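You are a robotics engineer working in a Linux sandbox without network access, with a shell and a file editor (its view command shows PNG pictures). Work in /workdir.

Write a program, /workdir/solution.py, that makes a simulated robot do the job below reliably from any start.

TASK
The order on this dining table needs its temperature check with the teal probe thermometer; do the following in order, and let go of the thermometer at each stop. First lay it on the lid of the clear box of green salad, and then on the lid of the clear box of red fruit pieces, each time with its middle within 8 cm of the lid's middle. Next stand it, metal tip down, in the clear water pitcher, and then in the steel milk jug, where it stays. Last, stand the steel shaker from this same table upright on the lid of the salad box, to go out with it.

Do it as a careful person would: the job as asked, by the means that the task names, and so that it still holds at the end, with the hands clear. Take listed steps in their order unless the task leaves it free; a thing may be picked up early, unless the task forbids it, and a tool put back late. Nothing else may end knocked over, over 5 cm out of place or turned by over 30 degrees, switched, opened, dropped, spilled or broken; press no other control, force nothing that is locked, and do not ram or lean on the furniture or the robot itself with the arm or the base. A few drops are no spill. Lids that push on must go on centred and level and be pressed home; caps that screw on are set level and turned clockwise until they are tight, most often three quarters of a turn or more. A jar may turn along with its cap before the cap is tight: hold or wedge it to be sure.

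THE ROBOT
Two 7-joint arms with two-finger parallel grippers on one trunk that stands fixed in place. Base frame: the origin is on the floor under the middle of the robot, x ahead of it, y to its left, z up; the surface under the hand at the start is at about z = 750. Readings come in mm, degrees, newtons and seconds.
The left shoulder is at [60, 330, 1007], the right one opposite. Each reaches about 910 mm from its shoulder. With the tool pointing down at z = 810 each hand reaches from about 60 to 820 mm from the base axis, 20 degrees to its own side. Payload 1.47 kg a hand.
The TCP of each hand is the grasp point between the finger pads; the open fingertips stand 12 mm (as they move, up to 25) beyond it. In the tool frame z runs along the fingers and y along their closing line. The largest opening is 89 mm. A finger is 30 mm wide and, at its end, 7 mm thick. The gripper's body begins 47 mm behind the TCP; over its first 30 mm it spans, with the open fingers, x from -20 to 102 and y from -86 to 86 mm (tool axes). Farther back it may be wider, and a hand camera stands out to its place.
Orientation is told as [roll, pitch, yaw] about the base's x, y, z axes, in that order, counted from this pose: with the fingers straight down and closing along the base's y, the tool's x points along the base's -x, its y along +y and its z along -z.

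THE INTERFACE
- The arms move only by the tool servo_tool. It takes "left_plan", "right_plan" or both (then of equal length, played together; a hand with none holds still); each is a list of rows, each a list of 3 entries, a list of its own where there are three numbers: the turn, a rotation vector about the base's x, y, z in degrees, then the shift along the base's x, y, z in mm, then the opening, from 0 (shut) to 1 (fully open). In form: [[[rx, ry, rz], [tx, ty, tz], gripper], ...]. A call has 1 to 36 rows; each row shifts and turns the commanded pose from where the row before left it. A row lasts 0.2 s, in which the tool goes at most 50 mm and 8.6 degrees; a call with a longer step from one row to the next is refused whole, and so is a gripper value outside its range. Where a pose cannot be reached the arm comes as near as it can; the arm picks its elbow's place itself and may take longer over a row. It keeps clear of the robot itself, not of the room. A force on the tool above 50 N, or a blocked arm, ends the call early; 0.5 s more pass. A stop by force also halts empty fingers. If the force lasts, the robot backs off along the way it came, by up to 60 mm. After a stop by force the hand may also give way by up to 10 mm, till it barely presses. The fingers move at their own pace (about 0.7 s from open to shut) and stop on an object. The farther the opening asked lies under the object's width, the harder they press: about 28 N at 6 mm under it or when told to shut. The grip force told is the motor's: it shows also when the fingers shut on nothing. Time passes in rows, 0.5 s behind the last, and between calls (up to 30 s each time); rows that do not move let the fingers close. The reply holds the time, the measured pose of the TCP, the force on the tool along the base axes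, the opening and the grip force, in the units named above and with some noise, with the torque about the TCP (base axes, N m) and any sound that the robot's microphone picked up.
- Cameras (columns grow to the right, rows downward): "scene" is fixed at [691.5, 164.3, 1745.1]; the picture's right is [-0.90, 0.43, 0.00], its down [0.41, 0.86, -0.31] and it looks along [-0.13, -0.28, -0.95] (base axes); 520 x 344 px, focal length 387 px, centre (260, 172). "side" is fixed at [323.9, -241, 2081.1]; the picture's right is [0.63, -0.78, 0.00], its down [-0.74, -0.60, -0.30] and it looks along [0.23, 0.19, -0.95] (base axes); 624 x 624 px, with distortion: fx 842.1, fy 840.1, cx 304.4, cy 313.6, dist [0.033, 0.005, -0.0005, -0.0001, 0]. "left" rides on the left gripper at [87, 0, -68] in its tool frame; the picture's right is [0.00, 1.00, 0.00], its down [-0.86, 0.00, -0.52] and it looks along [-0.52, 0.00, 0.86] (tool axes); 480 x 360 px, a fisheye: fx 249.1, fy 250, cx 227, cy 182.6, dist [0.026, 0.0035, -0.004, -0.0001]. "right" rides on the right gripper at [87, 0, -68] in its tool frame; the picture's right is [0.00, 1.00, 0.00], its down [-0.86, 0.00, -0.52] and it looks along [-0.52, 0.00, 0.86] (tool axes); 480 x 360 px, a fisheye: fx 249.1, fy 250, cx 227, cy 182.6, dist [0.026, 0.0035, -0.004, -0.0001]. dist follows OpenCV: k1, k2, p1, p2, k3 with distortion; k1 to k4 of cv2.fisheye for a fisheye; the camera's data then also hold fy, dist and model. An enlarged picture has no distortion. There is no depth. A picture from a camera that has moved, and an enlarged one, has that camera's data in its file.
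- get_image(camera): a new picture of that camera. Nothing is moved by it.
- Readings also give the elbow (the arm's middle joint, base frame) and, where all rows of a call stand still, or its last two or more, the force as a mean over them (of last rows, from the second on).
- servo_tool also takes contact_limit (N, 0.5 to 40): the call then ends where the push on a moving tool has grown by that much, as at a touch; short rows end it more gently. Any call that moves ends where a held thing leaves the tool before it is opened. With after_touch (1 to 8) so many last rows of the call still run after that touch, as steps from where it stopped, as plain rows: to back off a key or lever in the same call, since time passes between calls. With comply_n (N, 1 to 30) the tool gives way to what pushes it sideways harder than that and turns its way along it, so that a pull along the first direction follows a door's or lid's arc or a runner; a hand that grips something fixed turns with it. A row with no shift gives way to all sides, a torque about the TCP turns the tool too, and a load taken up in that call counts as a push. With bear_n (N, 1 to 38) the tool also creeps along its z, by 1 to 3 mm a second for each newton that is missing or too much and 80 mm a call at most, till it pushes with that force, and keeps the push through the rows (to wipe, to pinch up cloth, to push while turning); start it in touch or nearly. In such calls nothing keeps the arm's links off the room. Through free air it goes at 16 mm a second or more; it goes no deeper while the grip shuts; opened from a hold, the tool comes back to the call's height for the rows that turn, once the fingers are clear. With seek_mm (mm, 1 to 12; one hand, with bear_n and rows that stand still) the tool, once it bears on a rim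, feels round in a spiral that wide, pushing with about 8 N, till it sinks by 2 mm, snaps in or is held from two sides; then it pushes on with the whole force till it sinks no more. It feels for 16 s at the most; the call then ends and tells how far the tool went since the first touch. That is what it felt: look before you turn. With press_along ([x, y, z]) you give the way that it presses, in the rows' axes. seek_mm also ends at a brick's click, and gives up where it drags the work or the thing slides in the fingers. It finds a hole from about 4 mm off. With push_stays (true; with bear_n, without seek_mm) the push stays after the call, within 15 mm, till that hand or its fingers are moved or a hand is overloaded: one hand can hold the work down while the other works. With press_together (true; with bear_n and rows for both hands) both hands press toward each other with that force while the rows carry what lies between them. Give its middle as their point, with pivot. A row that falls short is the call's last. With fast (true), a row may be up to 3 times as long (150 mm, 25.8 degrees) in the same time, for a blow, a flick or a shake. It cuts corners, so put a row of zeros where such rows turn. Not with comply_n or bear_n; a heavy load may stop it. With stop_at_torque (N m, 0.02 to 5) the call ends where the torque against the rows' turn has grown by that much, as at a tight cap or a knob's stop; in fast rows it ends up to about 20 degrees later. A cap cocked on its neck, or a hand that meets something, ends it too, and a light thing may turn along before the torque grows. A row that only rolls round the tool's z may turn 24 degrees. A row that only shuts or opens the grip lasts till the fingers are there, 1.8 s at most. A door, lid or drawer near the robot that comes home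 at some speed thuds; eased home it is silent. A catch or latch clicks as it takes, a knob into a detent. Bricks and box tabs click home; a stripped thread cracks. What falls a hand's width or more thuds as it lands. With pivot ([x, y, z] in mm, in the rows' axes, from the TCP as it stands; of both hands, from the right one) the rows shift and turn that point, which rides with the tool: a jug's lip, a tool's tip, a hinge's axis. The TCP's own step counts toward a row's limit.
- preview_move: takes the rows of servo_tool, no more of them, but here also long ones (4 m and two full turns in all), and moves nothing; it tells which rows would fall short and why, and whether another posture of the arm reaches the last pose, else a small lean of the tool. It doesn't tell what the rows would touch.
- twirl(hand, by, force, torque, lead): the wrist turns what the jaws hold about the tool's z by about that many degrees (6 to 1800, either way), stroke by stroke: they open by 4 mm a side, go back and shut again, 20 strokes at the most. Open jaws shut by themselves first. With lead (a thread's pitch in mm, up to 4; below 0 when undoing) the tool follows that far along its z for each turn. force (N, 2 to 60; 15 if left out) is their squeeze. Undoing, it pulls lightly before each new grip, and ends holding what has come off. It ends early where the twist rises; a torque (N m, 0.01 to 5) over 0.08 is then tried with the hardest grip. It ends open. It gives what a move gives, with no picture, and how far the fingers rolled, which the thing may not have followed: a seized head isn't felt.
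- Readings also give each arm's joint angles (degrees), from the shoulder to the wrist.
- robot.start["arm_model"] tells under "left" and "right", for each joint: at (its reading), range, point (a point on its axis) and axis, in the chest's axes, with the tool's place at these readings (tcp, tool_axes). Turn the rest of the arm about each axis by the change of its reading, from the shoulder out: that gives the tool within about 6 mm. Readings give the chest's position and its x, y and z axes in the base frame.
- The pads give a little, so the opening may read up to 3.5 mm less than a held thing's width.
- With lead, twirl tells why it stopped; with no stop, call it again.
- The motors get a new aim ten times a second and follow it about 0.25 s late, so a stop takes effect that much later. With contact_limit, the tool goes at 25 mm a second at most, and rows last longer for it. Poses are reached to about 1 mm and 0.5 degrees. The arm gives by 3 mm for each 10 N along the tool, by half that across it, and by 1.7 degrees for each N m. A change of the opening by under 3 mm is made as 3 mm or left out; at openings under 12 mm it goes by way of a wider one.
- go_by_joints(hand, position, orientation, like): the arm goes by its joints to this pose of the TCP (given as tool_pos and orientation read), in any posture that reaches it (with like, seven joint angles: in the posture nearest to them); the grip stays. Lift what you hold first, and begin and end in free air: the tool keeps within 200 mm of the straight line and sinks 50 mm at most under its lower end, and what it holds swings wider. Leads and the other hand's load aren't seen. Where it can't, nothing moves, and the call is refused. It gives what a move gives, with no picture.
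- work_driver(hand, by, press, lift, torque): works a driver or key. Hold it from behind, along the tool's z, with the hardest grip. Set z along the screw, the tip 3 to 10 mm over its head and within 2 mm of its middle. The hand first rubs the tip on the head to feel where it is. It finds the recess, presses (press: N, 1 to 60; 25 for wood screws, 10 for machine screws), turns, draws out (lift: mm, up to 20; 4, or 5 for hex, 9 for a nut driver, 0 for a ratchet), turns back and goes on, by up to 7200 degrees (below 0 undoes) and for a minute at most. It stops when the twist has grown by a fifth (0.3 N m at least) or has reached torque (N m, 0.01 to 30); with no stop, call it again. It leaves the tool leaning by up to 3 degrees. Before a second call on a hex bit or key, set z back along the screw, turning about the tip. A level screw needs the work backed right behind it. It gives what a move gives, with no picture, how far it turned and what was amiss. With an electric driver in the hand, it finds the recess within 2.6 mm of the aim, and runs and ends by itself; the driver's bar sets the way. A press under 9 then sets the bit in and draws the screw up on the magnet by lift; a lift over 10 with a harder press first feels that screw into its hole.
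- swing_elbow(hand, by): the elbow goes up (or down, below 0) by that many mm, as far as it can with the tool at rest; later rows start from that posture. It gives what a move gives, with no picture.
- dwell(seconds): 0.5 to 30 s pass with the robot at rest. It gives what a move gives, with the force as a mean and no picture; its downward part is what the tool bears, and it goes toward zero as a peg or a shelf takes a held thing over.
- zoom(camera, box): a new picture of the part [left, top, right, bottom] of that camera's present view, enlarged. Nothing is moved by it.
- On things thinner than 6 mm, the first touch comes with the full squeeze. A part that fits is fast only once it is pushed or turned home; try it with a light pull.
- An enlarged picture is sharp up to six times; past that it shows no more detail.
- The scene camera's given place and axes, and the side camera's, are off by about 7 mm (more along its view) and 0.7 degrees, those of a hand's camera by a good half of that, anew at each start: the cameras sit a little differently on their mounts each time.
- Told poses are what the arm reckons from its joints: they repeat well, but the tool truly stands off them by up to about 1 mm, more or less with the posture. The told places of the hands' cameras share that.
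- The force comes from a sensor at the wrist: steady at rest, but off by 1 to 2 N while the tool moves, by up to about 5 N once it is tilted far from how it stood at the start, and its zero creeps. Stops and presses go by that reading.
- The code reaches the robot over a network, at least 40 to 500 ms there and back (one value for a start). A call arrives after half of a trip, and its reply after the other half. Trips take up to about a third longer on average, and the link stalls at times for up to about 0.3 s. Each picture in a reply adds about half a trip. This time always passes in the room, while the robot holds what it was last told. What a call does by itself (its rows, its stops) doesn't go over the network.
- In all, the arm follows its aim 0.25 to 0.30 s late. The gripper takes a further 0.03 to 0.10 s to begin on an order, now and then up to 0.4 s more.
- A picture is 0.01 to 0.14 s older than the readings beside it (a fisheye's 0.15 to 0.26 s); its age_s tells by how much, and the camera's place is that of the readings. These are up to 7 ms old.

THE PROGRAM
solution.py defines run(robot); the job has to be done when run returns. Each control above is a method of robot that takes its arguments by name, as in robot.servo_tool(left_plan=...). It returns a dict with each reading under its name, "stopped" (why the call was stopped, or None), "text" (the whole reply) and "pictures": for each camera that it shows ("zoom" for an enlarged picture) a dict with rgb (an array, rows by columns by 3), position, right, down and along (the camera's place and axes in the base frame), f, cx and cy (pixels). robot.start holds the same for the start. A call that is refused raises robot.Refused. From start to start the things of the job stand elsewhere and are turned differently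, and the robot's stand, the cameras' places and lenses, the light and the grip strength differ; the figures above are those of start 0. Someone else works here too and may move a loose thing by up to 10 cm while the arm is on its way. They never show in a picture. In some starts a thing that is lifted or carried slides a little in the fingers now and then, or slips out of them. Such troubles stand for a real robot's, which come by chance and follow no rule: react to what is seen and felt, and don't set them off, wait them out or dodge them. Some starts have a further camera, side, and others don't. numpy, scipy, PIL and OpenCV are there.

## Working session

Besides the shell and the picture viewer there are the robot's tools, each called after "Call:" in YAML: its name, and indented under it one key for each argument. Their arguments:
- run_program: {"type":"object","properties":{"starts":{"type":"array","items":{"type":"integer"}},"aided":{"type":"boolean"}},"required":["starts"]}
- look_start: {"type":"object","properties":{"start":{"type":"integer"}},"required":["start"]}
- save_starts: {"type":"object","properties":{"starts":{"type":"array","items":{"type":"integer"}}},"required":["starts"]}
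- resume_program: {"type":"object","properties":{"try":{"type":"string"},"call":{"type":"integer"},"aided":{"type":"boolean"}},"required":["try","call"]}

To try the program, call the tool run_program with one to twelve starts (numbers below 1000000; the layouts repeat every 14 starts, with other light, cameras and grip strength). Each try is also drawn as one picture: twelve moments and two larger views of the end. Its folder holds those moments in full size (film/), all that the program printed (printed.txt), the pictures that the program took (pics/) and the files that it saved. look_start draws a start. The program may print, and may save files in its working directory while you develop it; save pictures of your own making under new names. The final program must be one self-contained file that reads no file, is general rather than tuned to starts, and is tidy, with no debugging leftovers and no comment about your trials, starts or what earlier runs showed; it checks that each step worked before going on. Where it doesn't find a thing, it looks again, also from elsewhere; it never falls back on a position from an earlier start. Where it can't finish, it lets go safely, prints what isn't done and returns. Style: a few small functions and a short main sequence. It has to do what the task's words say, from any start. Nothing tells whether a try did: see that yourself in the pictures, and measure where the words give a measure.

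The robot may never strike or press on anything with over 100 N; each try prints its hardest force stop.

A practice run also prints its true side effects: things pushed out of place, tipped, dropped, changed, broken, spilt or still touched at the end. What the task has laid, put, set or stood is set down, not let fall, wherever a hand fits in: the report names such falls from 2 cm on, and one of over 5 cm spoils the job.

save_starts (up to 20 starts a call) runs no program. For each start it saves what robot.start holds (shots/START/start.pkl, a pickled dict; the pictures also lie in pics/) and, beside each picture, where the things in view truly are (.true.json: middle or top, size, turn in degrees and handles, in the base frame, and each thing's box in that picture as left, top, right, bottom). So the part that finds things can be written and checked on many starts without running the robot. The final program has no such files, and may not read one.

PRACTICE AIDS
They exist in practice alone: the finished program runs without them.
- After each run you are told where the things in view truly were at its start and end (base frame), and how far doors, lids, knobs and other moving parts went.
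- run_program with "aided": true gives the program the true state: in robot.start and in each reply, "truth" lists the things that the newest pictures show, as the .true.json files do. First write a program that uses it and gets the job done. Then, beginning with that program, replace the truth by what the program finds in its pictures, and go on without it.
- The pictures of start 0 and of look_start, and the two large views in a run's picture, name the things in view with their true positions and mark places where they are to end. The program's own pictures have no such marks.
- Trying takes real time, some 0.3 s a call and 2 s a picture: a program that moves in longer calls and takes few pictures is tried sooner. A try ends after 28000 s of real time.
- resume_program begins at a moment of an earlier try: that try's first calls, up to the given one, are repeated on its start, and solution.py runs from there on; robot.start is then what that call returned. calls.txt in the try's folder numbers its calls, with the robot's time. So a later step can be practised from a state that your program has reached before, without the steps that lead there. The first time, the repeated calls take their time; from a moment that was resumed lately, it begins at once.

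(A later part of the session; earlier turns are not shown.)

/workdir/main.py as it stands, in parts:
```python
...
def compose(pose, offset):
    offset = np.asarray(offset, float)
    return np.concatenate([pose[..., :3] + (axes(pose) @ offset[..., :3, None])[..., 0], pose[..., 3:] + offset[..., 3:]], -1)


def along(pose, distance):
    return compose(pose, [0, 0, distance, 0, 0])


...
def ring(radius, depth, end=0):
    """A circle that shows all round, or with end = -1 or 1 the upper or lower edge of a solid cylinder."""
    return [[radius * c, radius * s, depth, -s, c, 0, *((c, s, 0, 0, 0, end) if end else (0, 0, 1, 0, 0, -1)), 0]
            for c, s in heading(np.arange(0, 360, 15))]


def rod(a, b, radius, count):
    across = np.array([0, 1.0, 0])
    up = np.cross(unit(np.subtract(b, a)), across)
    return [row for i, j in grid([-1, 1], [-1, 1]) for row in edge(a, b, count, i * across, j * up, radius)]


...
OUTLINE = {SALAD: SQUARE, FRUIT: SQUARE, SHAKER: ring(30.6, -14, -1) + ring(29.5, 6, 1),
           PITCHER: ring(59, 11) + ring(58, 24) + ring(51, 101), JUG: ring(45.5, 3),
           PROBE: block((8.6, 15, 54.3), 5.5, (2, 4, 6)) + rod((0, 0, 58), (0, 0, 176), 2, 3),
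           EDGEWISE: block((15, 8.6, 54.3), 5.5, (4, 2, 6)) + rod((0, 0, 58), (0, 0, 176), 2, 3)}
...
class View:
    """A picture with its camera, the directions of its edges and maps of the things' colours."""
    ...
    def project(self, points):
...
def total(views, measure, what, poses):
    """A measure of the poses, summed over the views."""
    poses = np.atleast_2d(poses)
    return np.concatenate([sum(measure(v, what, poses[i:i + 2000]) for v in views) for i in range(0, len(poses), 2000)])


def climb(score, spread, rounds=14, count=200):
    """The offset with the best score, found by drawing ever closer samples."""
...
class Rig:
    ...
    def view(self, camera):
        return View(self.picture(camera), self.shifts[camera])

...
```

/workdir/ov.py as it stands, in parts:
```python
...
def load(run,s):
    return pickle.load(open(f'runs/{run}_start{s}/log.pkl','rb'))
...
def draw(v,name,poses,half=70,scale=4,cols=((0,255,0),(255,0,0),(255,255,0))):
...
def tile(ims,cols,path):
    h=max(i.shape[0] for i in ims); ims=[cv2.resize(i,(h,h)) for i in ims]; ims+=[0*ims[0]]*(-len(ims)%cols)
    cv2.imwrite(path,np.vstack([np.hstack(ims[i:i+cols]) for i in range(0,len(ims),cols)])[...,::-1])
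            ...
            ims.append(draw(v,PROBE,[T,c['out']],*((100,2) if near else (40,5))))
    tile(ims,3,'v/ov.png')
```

View /workdir/runs/021_start74/film.png

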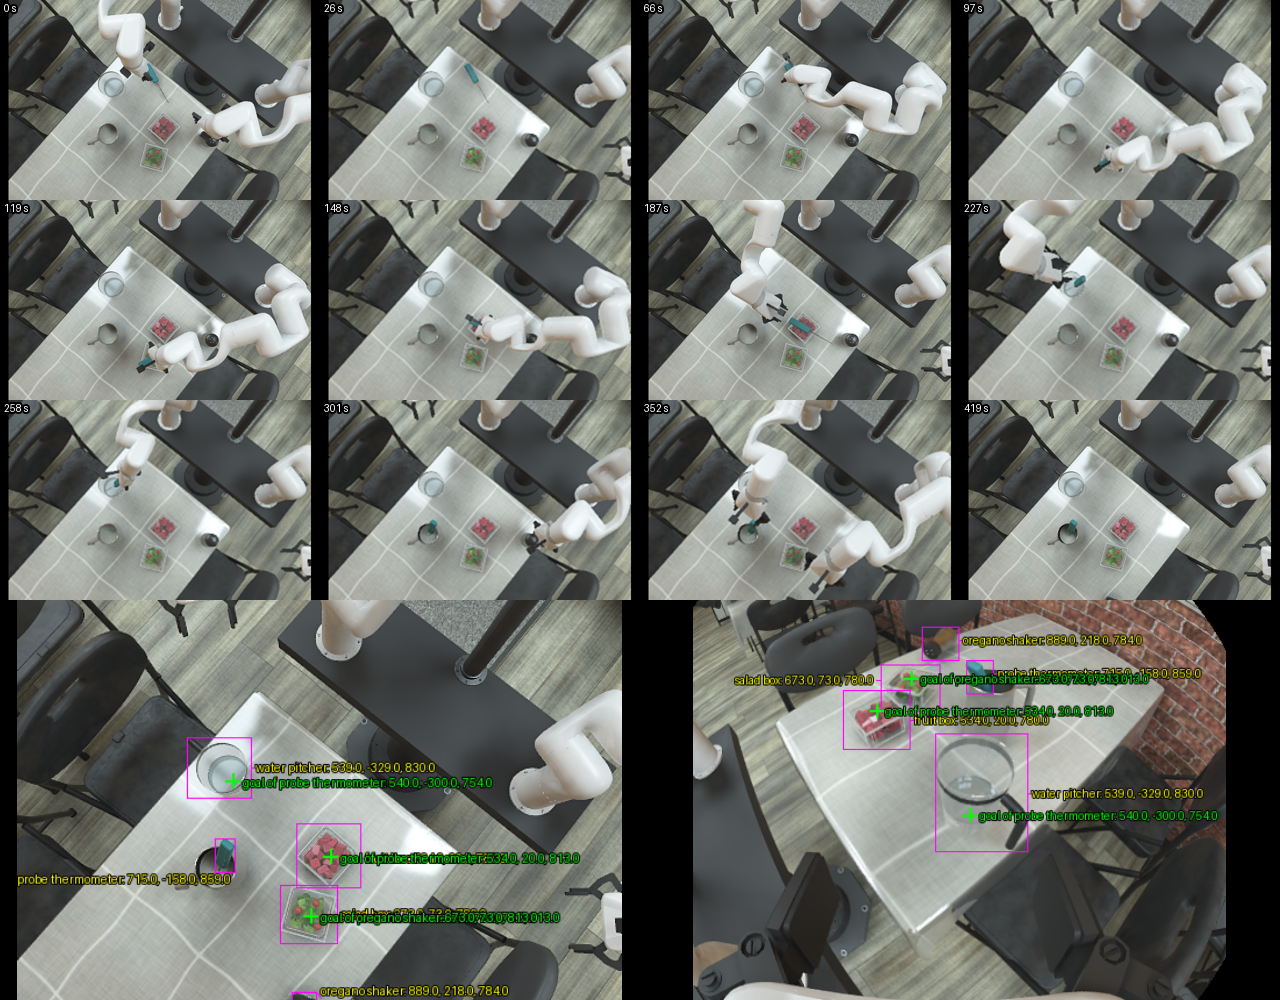

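```bash
cd /workdir && ls runs/*/notes.txt | wc -l; for f in runs/*/notes.txt; do awk -v f=$f '/ -> .*: \(/{cur=$0} /left the tool/{print f, substr(cur,1,30), "|", substr($0,1,100)} /pick False width [0-9]\./ {print f, substr(cur,1,30), $0} /carry None width 0/{print f, substr(cur,1,30), $0}' $f; done | cut -c1-220
```

```text
88
runs/009_start11/notes.txt thermometer -> milk jug: ('rig |     move right short by [-11.8, 9.7, 58.4, 0.1, 0.0] stopped in row 9 (right hand): the held thing l
runs/009_start11/notes.txt thermometer -> milk jug: ('rig   carry None width 0.0 (1.3s)
runs/009_start11/notes.txt thermometer -> table: ('right' |     move right short by [0.4, 0.2, 0.1, 0.1, -0.0] stopped in row 3 (right hand): the held thing lef
runs/009_start11/notes.txt thermometer -> table: ('right'   carry None width 0.0 (1.3s)
runs/010_start11/notes.txt thermometer -> salad box: ('le |     move left short by [0.1, -0.6, -0.1, 0.3, -0.1] stopped in row 3 (left hand): the held thing lef
runs/010_start23/notes.txt thermometer -> milk jug: ('lef |     move left short by [-27.2, 14.6, 125.0, 0.2, -0.2] stopped in row 5 (left hand): the held thing 
runs/010_start24/notes.txt shaker -> salad box: ('right', |     move right short by [0.7, 0.0, -0.6, -0.2, -0.2] stopped in row 3 (right hand): the held thing l
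runs/010_start24/notes.txt shaker -> salad box: ('right', |     move right short by [-0.6, 0.7, -1.7, -0.0, 0.4] stopped in row 4 (right hand): the held thing l
runs/010_start25/notes.txt thermometer -> milk jug: ('rig |     move right short by [-15.4, 13.7, 84.0, -0.0, -0.1] stopped in row 8 (right hand): the held thin
runs/011_start21/notes.txt thermometer -> water pitcher:  |     move right short by [0.4, 0.0, -0.6, 0.2, -0.1] stopped in row 3 (right hand): the held thing le
runs/011_start21/notes.txt thermometer -> water pitcher:  |     move right short by [0.3, -0.2, 0.1, 0.0, 0.1] stopped in row 3 (right hand): the held thing lef
runs/011_start31/notes.txt thermometer -> water pitcher:  |     move right short by [0.0, 0.4, 0.0, 0.2, 0.1] stopped in row 3 (right hand): the held thing left
runs/011_start33/notes.txt thermometer -> water pitcher:  |     move right short by [90.5, -248.1, 192.2, -125.7, -57.7] stopped in row 6 (right hand): the held
runs/011_start33/notes.txt thermometer -> water pitcher:    carry None width 0.0 (5.6s)
runs/011_start33/notes.txt thermometer -> water pitcher:  |     move right short by [0.6, 0.3, -0.9, 0.1, 0.0] stopped in row 4 (right hand): the held thing lef
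runs/012_start41/notes.txt thermometer -> fruit box: ('le   carry None width 0.0 (19.1s)
runs/012_start41/notes.txt thermometer -> fruit box: ('le   carry None width 0.0 (20.8s)
runs/012_start41/notes.txt thermometer -> milk jug: ('rig   carry None width 0.0 (20.3s)
runs/012_start41/notes.txt shaker -> salad box: ('right',   carry None width 0.0 (22.9s)
runs/012_start42/notes.txt thermometer -> fruit box: ('le   carry None width 0.0 (17.2s)
runs/012_start42/notes.txt thermometer -> fruit box: ('ri   carry None width 0.0 (20.6s)
runs/012_start42/notes.txt thermometer -> fruit box: ('ri   carry None width 0.0 (19.1s)
runs/012_start43/notes.txt thermometer -> salad box: ('le   carry None width 0.0 (20.6s)
runs/012_start43/notes.txt thermometer -> fruit box: ('le   carry None width 0.0 (18.8s)
runs/012_start43/notes.txt thermometer -> fruit box: ('le   carry None width 0.0 (31.4s)
runs/012_start43/notes.txt shaker -> salad box: ('left',    carry None width 0.0 (26.4s)
runs/012_start44/notes.txt thermometer -> salad box: ('ri   carry None width 0.0 (22.3s)
runs/012_start44/notes.txt thermometer -> salad box: ('le |     move left short by [14.6, 29.9, -11.7, -7.8, -0.2] stopped in row 9 (left hand): the held thing 
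runs/012_start44/notes.txt thermometer -> salad box: ('le   carry None width 0.0 (11.9s)
runs/012_start44/notes.txt thermometer -> salad box: ('le   carry None width 0.0 (23.8s)
runs/012_start44/notes.txt thermometer -> salad box: ('ri   carry None width 0.0 (27.6s)
runs/012_start44/notes.txt thermometer -> fruit box: ('le |     move left short by [-0.6, 0.8, -0.3, -0.0, -0.4] stopped in row 3 (left hand): the held thing le
runs/012_start45/notes.txt thermometer -> salad box: ('le   carry None width 0.0 (17.2s)
runs/012_start45/notes.txt thermometer -> salad box: ('le   carry None width 0.0 (23.9s)
runs/012_start45/notes.txt thermometer -> salad box: ('le   carry None width 0.0 (25.0s)
runs/012_start45/notes.txt shaker -> salad box: ('left',    carry None width 0.0 (29.5s)
runs/012_start46/notes.txt thermometer -> salad box: ('le   carry None width 0.0 (29.2s)
runs/012_start46/notes.txt thermometer -> salad box: ('le   carry None width 0.0 (23.4s)
runs/012_start46/notes.txt thermometer -> salad box: ('le   carry None width 0.0 (23.5s)
runs/012_start46/notes.txt shaker -> salad box: ('left',    carry None width 0.0 (31.5s)
runs/012_start47/notes.txt thermometer -> salad box: ('le   carry None width 0.0 (25.3s)
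runs/012_start47/notes.txt thermometer -> salad box: ('le   carry None width 0.0 (21.4s)
runs/012_start47/notes.txt thermometer -> salad box: ('ri   carry None width 0.0 (22.3s)
runs/012_start47/notes.txt shaker -> salad box: ('right',   carry None width 0.0 (25.5s)
runs/012_start48/notes.txt shaker -> salad box: ('right',   carry None width 0.0 (22.4s)
runs/012_start49/notes.txt thermometer -> salad box: ('le |     move left short by [0.2, -0.1, -1.4, -0.1, 0.3] stopped in row 4 (left hand): the held thing lef
runs/012_start49/notes.txt thermometer -> salad box: ('le   carry None width 0.0 (25.7s)
runs/012_start49/notes.txt thermometer -> salad box: ('le   carry None width 0.0 (19.7s)
runs/012_start49/notes.txt thermometer -> salad box: ('le |     move left short by [4.6, -33.1, 26.2, 37.8, -0.1] stopped in row 5 (left hand): the held thing l
runs/012_start49/notes.txt thermometer -> salad box: ('le   carry None width 0.0 (7.6s)
runs/012_start49/notes.txt thermometer -> water pitcher:    carry None width 0.0 (30.3s)
runs/012_start50/notes.txt shaker -> salad box: ('right',   carry None width 0.0 (14.4s)
runs/012_start51/notes.txt thermometer -> salad box: ('ri   carry None width 0.0 (21.5s)
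runs/012_start51/notes.txt thermometer -> salad box: ('ri   carry None width 0.0 (22.5s)
runs/012_start51/notes.txt shaker -> salad box: ('right',   carry None width 0.0 (21.3s)
runs/012_start52/notes.txt thermometer -> salad box: ('le   carry None width 0.0 (15.6s)
runs/012_start52/notes.txt thermometer -> salad box: ('le   carry None width 0.0 (19.4s)
runs/012_start52/notes.txt thermometer -> salad box: ('le   carry None width 0.0 (19.4s)
runs/012_start52/notes.txt shaker -> salad box: ('right',   carry None width 0.0 (27.8s)
runs/013_start42/notes.txt thermometer -> fruit box: ('le |     move left short by [-0.7, -1.0, 0.6, -0.1, 0.2] stopped in row 4 (left hand): the held thing lef
runs/013_start42/notes.txt thermometer -> milk jug: ('rig   carry None width 0.0 (22.5s)
runs/013_start44/notes.txt thermometer -> salad box: ('ri   carry None width 0.0 (25.6s)
runs/013_start44/notes.txt thermometer -> salad box: ('ri   carry None width 0.0 (24.8s)
runs/013_start44/notes.txt thermometer -> salad box: ('ri   carry None width 0.0 (19.7s)
runs/013_start44/notes.txt thermometer -> salad box: ('ri   carry None width 0.0 (19.3s)
runs/013_start47/notes.txt thermometer -> salad box: ('le   carry None width 0.0 (17.0s)
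runs/013_start47/notes.txt thermometer -> fruit box: ('le   carry None width 0.0 (27.7s)
runs/013_start47/notes.txt thermometer -> milk jug: ('rig   carry None width 0.0 (26.6s)
runs/013_start47/notes.txt thermometer -> milk jug: ('rig |     move right short by [9.7, 10.6, 62.6, 0.0, -0.0] stopped in row 9 (right hand): the held thing l
runs/013_start47/notes.txt thermometer -> milk jug: ('rig   carry None width 0.0 (30.5s)
runs/013_start49/notes.txt thermometer -> salad box: ('le   carry None width 0.0 (34.3s)
runs/013_start49/notes.txt thermometer -> salad box: ('le   carry None width 0.0 (14.0s)
runs/013_start49/notes.txt thermometer -> fruit box: ('le |     move left short by [-0.1, 0.2, -0.3, -0.0, 0.0] stopped in row 4 (left hand): the held thing lef
runs/013_start49/notes.txt thermometer -> milk jug: ('lef   carry None width 0.0 (16.4s)
runs/013_start49/notes.txt thermometer -> milk jug: ('rig   carry None width 0.0 (18.4s)
runs/013_start49/notes.txt shaker -> salad box: ('right', |     move right short by [-0.8, 0.4, -1.6, -0.1, 0.2] stopped in row 3 (right hand): the held thing l
runs/013_start53/notes.txt thermometer -> fruit box: ('le   carry None width 0.0 (26.6s)
runs/013_start53/notes.txt thermometer -> fruit box: ('le   carry None width 0.0 (23.2s)
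runs/013_start53/notes.txt thermometer -> fruit box: ('le |     move left short by [0.2, 0.2, -0.1, 0.0, -0.0] stopped in row 4 (left hand): the held thing left
runs/013_start53/notes.txt thermometer -> fruit box: ('ri   carry None width 0.0 (18.7s)
runs/013_start53/notes.txt thermometer -> fruit box: ('ri   carry None width 0.0 (16.9s)
runs/013_start54/notes.txt thermometer -> salad box: ('le   carry None width 0.0 (21.1s)
runs/013_start55/notes.txt thermometer -> salad box: ('le   carry None width 0.0 (21.3s)
runs/013_start55/notes.txt thermometer -> salad box: ('ri   carry None width 0.0 (15.7s)
runs/013_start56/notes.txt thermometer -> salad box: ('ri   carry None width 0.0 (17.9s)
runs/013_start56/notes.txt thermometer -> water pitcher:    carry None width 0.0 (24.6s)
runs/013_start56/notes.txt thermometer -> water pitcher:    carry None width 0.0 (35.8s)
runs/014_start66/notes.txt thermometer -> water pitcher:  |     move right short by [0.1, -0.8, -1.0, 0.2, -0.3] stopped in row 4 (right hand): the held thing l
runs/016_start105/notes.txt thermometer -> salad box: ('le |     move left short by [0.6, 0.5, 0.7, -0.3, -0.1] stopped in row 3 (left hand): the held thing left
runs/016_start109/notes.txt thermometer -> fruit box: ('le |     move left short by [-196.7, 3.1, -0.5, 17.5, -0.3] stopped in row 7 (left hand): the held thing 
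runs/016_start109/notes.txt thermometer -> fruit box: ('le   carry None width 0.0 (5.7s)
runs/016_start109/notes.txt shaker -> salad box: ('left',  |     move left short by [-2.3, -0.3, -3.3, -0.2, 0.1] stopped in row 3 (left hand): the held thing le
runs/021_start74/notes.txt shaker -> salad box: ('left',  |     move left short by [1.1, -1.4, -23.1, 0.1, 0.1] stopped in row 14 (left hand): the held thing le
runs/021_start74/notes.txt shaker -> salad box: ('left',    carry None width 0.0 (8.0s)
```

```bash
cd /workdir && cat ov.py | head -60; python3 - <<'E'
import pickle, numpy as np, cv2
from main import *
D = pickle.load(open('runs/021_start74/log.pkl','rb'))
tiles=[]
for i in range(47,61):
    e=D['log'][i]; v=View(e['pic'], D['shifts'][e['cam']])
    c=np.array([889,218,784.]) if i>50 else np.array([440,230,815.])
    p=v.project(c[None])[0]; im=cv2.getRectSubPix(e['pic']['rgb'],(130,130),(float(p[0]),float(p[1])))
    im=cv2.resize(im,(300,300),interpolation=cv2.INTER_CUBIC); cv2.putText(im,f"{i} {e['cam']}",(4,16),0,0.5,(255,255,0),1); tiles.append(im)
tiles.append(tiles[0]*0)
cv2.imwrite('v/ov.png', np.vstack([np.hstack(tiles[i:i+5]) for i in range(0,15,5)])[...,::-1])
print([t for t in D['log'][56]['truth'] if 'shaker' in t['name']])
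E
```

```text
import pickle,sys,numpy as np,cv2
from main import *
def load(run,s):
    return pickle.load(open(f'runs/{run}_start{s}/log.pkl','rb'))
def view(D,i):
    e=D['log'][i]; return View(e['pic'],D['shifts'][e['cam']])
def draw(v,name,poses,half=70,scale=4,cols=((0,255,0),(255,0,0),(255,255,0))):
    c=v.project(poses[0][:3]); img=v.picture['rgb']
    M=np.float32([[scale,0,-(c[0]-half)*scale],[0,scale,-(c[1]-half)*scale]])
    out=cv2.warpAffine(img,M,(2*half*scale,)*2,flags=cv2.INTER_CUBIC)
    for pose,col in zip(poses,cols):
        points, runs, face, other, rounding = np.split(np.array(OUTLINE[name]), [3, 6, 9, 12], 1); P=pose[None]
        rays = np.einsum("nji,nj->ni", axes(P), v.eye - P[:, :3])[:, None] - points
        shown = np.einsum("nki,ki->nk", rays, face) * np.einsum("nki,ki->nk", rays, other) < 0
        o = unit(np.cross(runs, rays)); pts = points + rounding * o * np.sign((o * (face + other)).sum(-1, keepdims=True))
        for p in v.project(place_points(P,pts))[0][shown[0]]:
            q=(p-c+half)*scale; cv2.circle(out,(int(q[0]),int(q[1])),2,col,-1)
    return out
def tile(ims,cols,path):
    h=max(i.shape[0] for i in ims); ims=[cv2.resize(i,(h,h)) for i in ims]; ims+=[0*ims[0]]*(-len(ims)%cols)
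    cv2.imwrite(path,np.vstack([np.hstack(ims[i:i+cols]) for i in range(0,len(ims),cols)])[...,::-1])
if __name__=='__main__':
    ims=[]
    for a in sys.argv[1:]:
        run,s,i=a.split(':'); D=load(run,s); i=int(i)
        c=next(c for c in D['calls'] if c['f']=='find' and c['ids'][0]==i and c['name']==PROBE)
        print(a,{k:v.round(1) for k,v in D['shifts'].items()})
        T=D['log'][c['ids'][-1]]['true'][PROBE]
        V=[view(D,j) for j in c['ids']]
        print([ [round(float(v.match(PROBE,p[None])[0]),2) for v in V] for p in (T,c['out'])])
        for v in V:
            near=np.linalg.norm(v.eye-T[:3])<300
            ims.append(draw(v,PROBE,[T,c['out']],*((100,2) if near else (40,5))))
    tile(ims,3,'v/ov.png')
[{'name': 'oregano shaker', 'centre': [889.0, 218.0, 784.0], 'size': [74.0, 74.0, 130.0], 'yaw': -73.0, 'tilt': 93, 'foot_top_z': [729.0, 839.0]}]
```

View /workdir/v/ov.png

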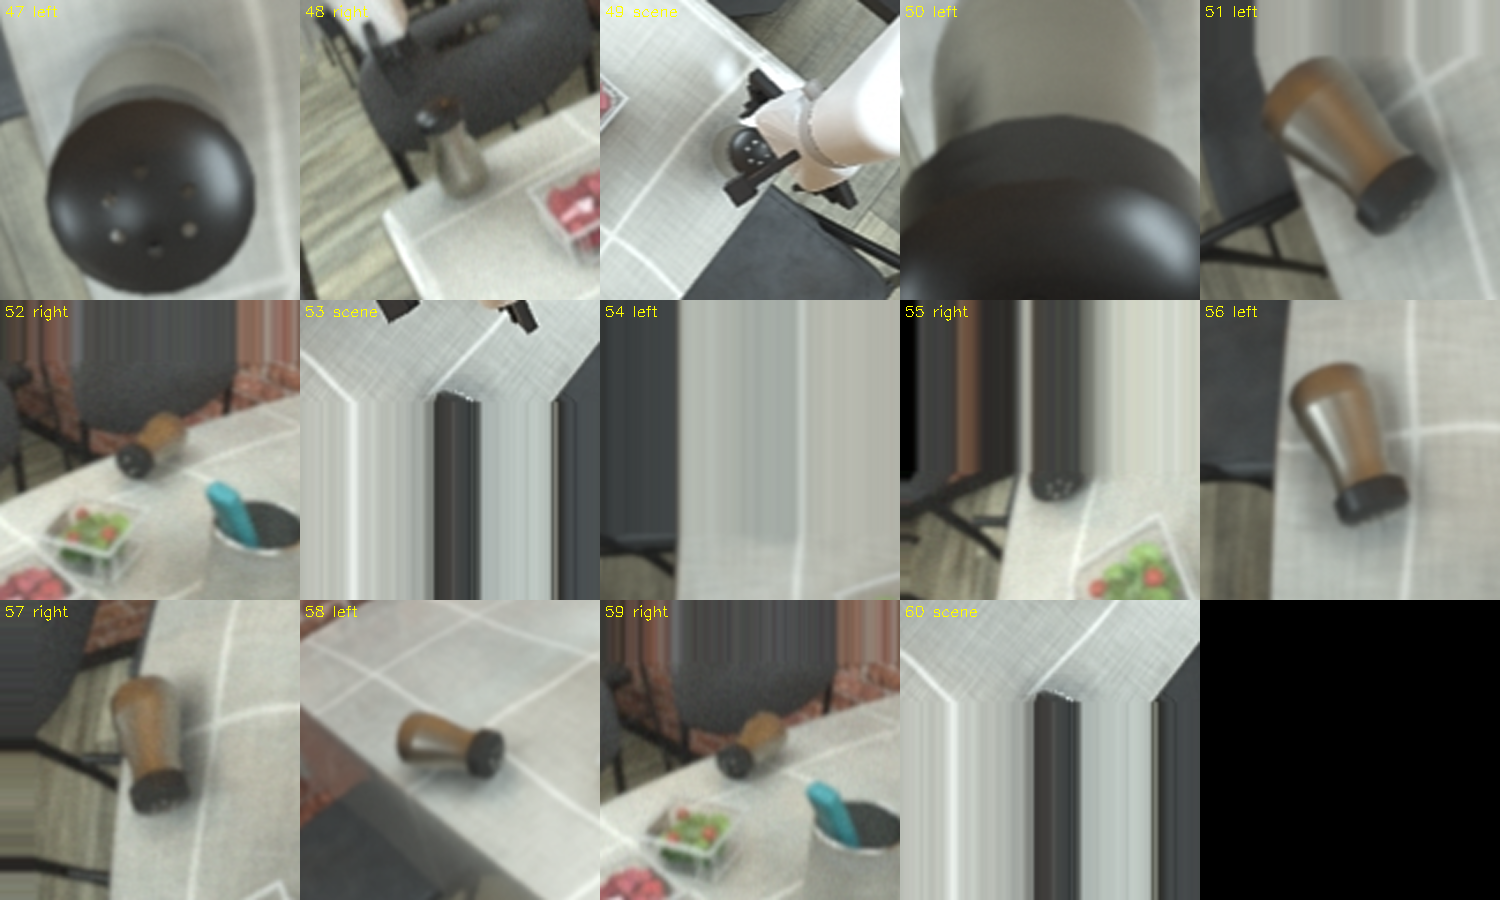

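```bash
cd /workdir && for s in 41 43 45 46 47 48 50 51 52; do echo == $s; grep -A4 "DROP shaker" runs/012_start$s/notes.txt | cut -c1-170; grep "find shaker" runs/012_start$s/notes.txt | tail -1 | cut -c1-200; cat runs/012_start$s/printed.txt; grep -n dwell runs/012_start$s/calls.txt | tail -2; done
python3 - <<'E'
from ov import *
D=load('021',74)
V=[view(D,i) for i in (51,52,56,57,58,59)]
import main
def shape(prof): return ring(30.6, -14, -1) + ring(29.5, 6, 1) + ring(33, 109, 1) + [row for z, r in prof for row in rod((0, 0, z - 5), (0, 0, z + 5), r, 2)]
OUTLINE['T']=shape([(-4,31),(30,25),(45,28),(60,31.5),(75,34.5),(90,37)])
best=None
for az in range(0,360,20):
    g=along(np.array([889,218,784,az,93.]),-44)
    d=climb(lambda d: total(V,View.edge_match,OUTLINE['T'],compose(g,d)),[2,3,3,8,1]); p=compose(g,d); s=total(V,View.edge_match,OUTLINE['T'],p)[0]
    if best is None or s>best[0]: best=(s,p)
print(best, along(best[1],44)); p=best[1]
for z in range(-16,112,8):
    sc=[total(V,View.edge_match,rod((0,0,z-3),(0,0,z+3),r,2),p)[0] for r in range(18,44)]; print(z,18+int(np.argmax(sc)),round(max(sc),1),end=' | ')
tile([draw(v,'T',[p],60,4) for v in V],3,'v/ov.png')
E
```

```text
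== 41
    DROP shaker [606.1, 77.9, 979.0, 39.8, 19.8]
  carry None width 0.0 (22.9s)
    find shaker [88, 89, 90] None (0.3s)
    find salad box [91, 93, 95, 92, 94, 96] [605.9, 79.3, 810.0, 42.0, 0.0] ev [0.53, 0.09, 0.24, 0.44, 0.15, 0.28] err [2.9, -2.7, 0.0, 0.0, 0.0] (2.0s)
    find fruit box [91, 93, 95, 92, 94, 96] [445.9, 30.3, 810.0, -19.2, 0.0] ev [0.48, 0.08, 0.45, 0.68, 0.0, 0.46] err [0.9, -0.7, 0.0, -0.2, 0.0] (0.6s)
    find shaker [148, 150, 152, 154, 149, 151, 153, 155] [807.7, -40.9, 859.0, 0.0, 0.0] ev [0.0, 0.0, 0.0, 0.0, 0.33, 0.11, 0.0, 0.5] err [463.7, -1337.9, 781.0, 0.0, -93.0] BAD (1.1s)
Stopped: I can't get hold of the shaker where it is. Not done: transfer shaker at salad box, confirm thermometer at milk jug, confirm shaker at salad box
251:251 421.9 s dwell
253:253 425.5 s dwell
== 43
    DROP shaker [583.9, 162.0, 1035.3, 24.4, 40.0]
  carry None width 0.0 (26.4s)
    find shaker [79, 80, 81] None (0.3s)
    find salad box [82, 84, 86, 83, 85, 87] [811.7, 52.0, 810.0, 55.7, 0.0] ev [0.0, 0.45, 0.07, 0.13, 0.64, 0.17] err [1.7, 5.0, 0.0, 0.7, 0.0] (1.1s)
    find fruit box [82, 84, 86, 83, 85, 87] [383.0, 55.0, 810.0, -0.6, 0.0] ev [0.56, 0.51, 0.0, 0.59, 0.01, 0.26] err [-1.0, 5.0, 0.0, -0.6, 0.0] (0.6s)
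    find shaker [251, 253, 255, 252, 254, 256] [628.8, 112.7, 919.0, 0.0, 0.0] ev [0.21, 0.05, 0.77, 0.05, 0.01, 0.0] err [120.8, -1312.3, 841.0, 0.0, -93.0] BAD (0.9s)
Stopped: the shaker doesn't stay at the salad box. Not done: transfer shaker at salad box, confirm thermometer at milk jug, confirm shaker at salad box
220:220 432.4 s dwell
222:222 436.4 s dwell
== 45
    DROP shaker [647.9, 155.5, 967.4, 10.8, 20.2]
  carry None width 0.0 (29.5s)
    find shaker [72, 73, 74] None (0.7s)
    find salad box [75, 77, 79, 76, 78, 80] [759.4, 100.4, 810.0, 40.9, 0.0] ev [0.46, 0.66, 0.4, 0.22, 0.43, 0.07] err [1.4, 1.4, 0.0, -2.1, 0.0] (1.7s)
    find fruit box [75, 77, 79, 76, 78, 80] [420.6, 84.7, 810.0, 22.9, 0.0] ev [0.46, 0.45, 0.15, 0.74, 0.0, 0.39] err [3.6, 0.7, 0.0, -2.1, 0.0] (1.2s)
    find shaker [238, 240, 242, 239, 241, 243] [648.1, -101.4, 919.0, 0.0, 0.0] ev [0.58, 0.41, 0.16, 0.06, 0.09, 0.0] err [333.1, -939.4, 841.0, 0.0, -93.0] BAD (0.9s)
Stopped: the shaker doesn't stay at the salad box. Not done: transfer shaker at salad box, confirm thermometer at milk jug, confirm shaker at salad box
212:212 406.5 s dwell
214:214 410.4 s dwell
== 46
    DROP shaker [639.6, 102.9, 976.2, -19.3, 10.0]
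  carry None width 0.0 (31.5s)
    find shaker [90, 91, 92] None (0.4s)
    find salad box [93, 95, 97, 94, 96, 98] [680.6, 79.3, 810.0, 26.1, 0.0] ev [0.52, 0.31, 0.17, 0.22, 0.17, 0.15] err [2.6, 2.3, 0.0, 0.1, 0.0] (2.1s)
    find fruit box [93, 95, 97, 94, 96, 98] [533.3, 21.6, 810.0, -2.3, 0.0] ev [0.53, 0.21, 0.25, 0.56, 0.13, 0.48] err [0.3, 1.6, 0.0, -0.3, 0.0] (0.9s)
    find shaker [242, 244, 246, 243, 245, 247] [702.4, -120.8, 919.0, 0.0, 0.0] ev [1.05, 0.21, 0.22, 0.01, 0.08, 0.0] err [49.4, -14.8, 91.0, 0.0, -93.0] BAD (0.8s)
Stopped: the shaker doesn't stay at the salad box. Not done: transfer shaker at salad box, confirm thermometer at milk jug, confirm shaker at salad box
239:239 437.4 s dwell
241:241 441.6 s dwell
== 47
    DROP shaker [491.1, 48.6, 972.1, 39.0, 9.9]
  carry None width 0.0 (25.5s)
    find shaker [107, 108, 109] None (0.3s)
    find salad box [110, 112, 114, 111, 113, 115] [516.6, -33.9, 810.0, 60.4, 0.0] ev [0.21, 0.07, 0.24, 0.64, 0.09, 0.22] err [1.6, 1.1, 0.0, 0.4, 0.0] (1.1s)
    find fruit box [110, 112, 114, 111, 113, 115] [359.5, 102.8, 810.0, -3.0, 0.0] ev [0.52, 0.23, 0.0, 0.78, 0.0, 0.45] err [4.5, -2.2, 0.0, 1.0, 0.0] (0.7s)
    find shaker [129, 131, 133, 135, 130, 132, 134, 136] None (1.6s)
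Stopped: I can't find the shaker. Not done: transfer shaker at salad box, confirm thermometer at milk jug, confirm shaker at salad box
280:280 494.7 s dwell
282:282 498.6 s dwell
== 48
    DROP shaker [612.9, 108.6, 964.8, 39.2, 30.1]
  carry None width 0.0 (22.4s)
    find shaker [51, 52, 53] None (0.3s)
    find salad box [54, 56, 58, 55, 57, 59] [689.9, 56.0, 810.0, 26.3, 0.0] ev [0.67, 0.26, 0.33, 0.58, 0.4, 0.25] err [2.9, 0.0, 0.0, -0.7, 0.0] (1.0s)
    find fruit box [54, 56, 58, 55, 57, 59] [376.8, 39.8, 810.0, 41.1, 0.0] ev [0.49, 0.28, 0.06, 0.82, 0.2, 0.45] err [1.8, -2.2, 0.0, 0.1, 0.0] (0.5s)
    find shaker [172, 174, 176, 173, 175, 177] [719.4, -156.0, 919.0, 0.0, 0.0] ev [0.79, 0.29, 0.13, 0.0, 0.01, 0.0] err [181.4, -1393.0, 810.0, 0.0, 0.0] BAD (1.3s)
Stopped: I can't get hold of the shaker where it is. Not done: transfer shaker at salad box, confirm thermometer at milk jug, confirm shaker at salad box
132:132 215.1 s dwell
134:134 218.6 s dwell
== 50
    DROP shaker [406.5, 317.3, 913.2, 58.1, 29.9]
  carry None width 0.0 (14.4s)
    find shaker [57, 58, 59] None (0.3s)
    refused {'hand': 'left', 'position': [400.0, 200.0, 1160.0], 'orientation': [0.0, 24.999999999999996, -179.99999999999997], 'like': [20.924501744921166, 0, 0, 100, 0,
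    no reach left [400.0, 200.0, 1160.0, 0.0, 25.0]
    find shaker [158, 160, 162, 159, 161, 163] [681.7, -17.8, 919.0, 0.0, 0.0] ev [0.71, 0.15, 0.21, 0.04, 0.09, 0.02] err [229.7, -514.8, 386.0, 0.0, -93.0] BAD (0.9s)
Stopped: I can't get hold of the shaker where it is. Not done: transfer shaker at salad box, confirm thermometer at milk jug, confirm shaker at salad box
147:147 244.1 s dwell
149:149 247.6 s dwell
== 51
    DROP shaker [544.4, 238.9, 952.5, 49.3, 30.2]
  carry None width 0.0 (21.3s)
    find shaker [71, 72, 73] None (0.3s)
    refused {'hand': 'left', 'position': [400.0, 200.0, 1160.0], 'orientation': [0.0, 24.999999999999996, -179.99999999999997], 'like': [20.924501744921166, 0, 0, 100, 0,
    no reach left [400.0, 200.0, 1160.0, 0.0, 25.0]
    find shaker [104, 105, 106] [682.7, -45.2, 859.0, 0.0, 0.0] ev [0.0, 0.4, 0.72] err [123.7, -346.2, 31.0, 0.0, -93.0] BAD (0.3s)
Stopped: I can't get hold of the shaker where it is. Not done: transfer shaker at salad box, confirm thermometer at milk jug, confirm shaker at salad box
197:197 337.2 s dwell
199:199 340.9 s dwell
== 52
    DROP shaker [565.4, 66.4, 966.4, 39.9, 10.1]
  carry None width 0.0 (27.8s)
    find shaker [72, 73, 74] [572.2, 76.2, 919.0, 0.0, 0.0] ev [0.48, 1.7, 0.35] err [0.2, 0.2, 0.0, 0.0, 0.0] (0.3s)
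shaker -> salad box: ('left', [571.9, 76.3, 921.0, -30.0, 10.0], [-0.0, 0.0, 2.0, 0.0, -10.0]) t=353 (27.1s)
    find shaker [75, 76, 77] [572.8, 77.1, 919.0, 0.0, 0.0] ev [1.4, 0.1, 0.08] err [0.8, 1.1, 0.0, 0.0, 0.0] (0.3s)
    find shaker [88, 89, 90] [568.9, 59.8, 919.0, 0.0, 0.0] ev [1.02, 0.05, 0.79] err [3.9, -7.2, 0.0, 0.0, 0.0] (0.3s)
212:212 333.1 s dwell
214:214 336.7 s dwell
(np.float64(5.41411103394072), array([847.11828442, 199.15842156, 782.92970072,  20.8852195 ,
        94.22152207])) [888.11579601 214.80173183 786.16866454  20.8852195   94.22152207]
-16 30 0.9 | -8 29 6.4 | 0 29 7.6 | 8 30 4.4 | 16 26 3.4 | 24 25 3.9 | 32 43 3.1 | 40 27 2.7 | 48 29 3.8 | 56 31 4.4 | 64 32 4.5 | 72 33 4.2 | 80 35 3.5 | 88 35 3.5 | 96 34 4.1 | 104 34 4.7 | 
```

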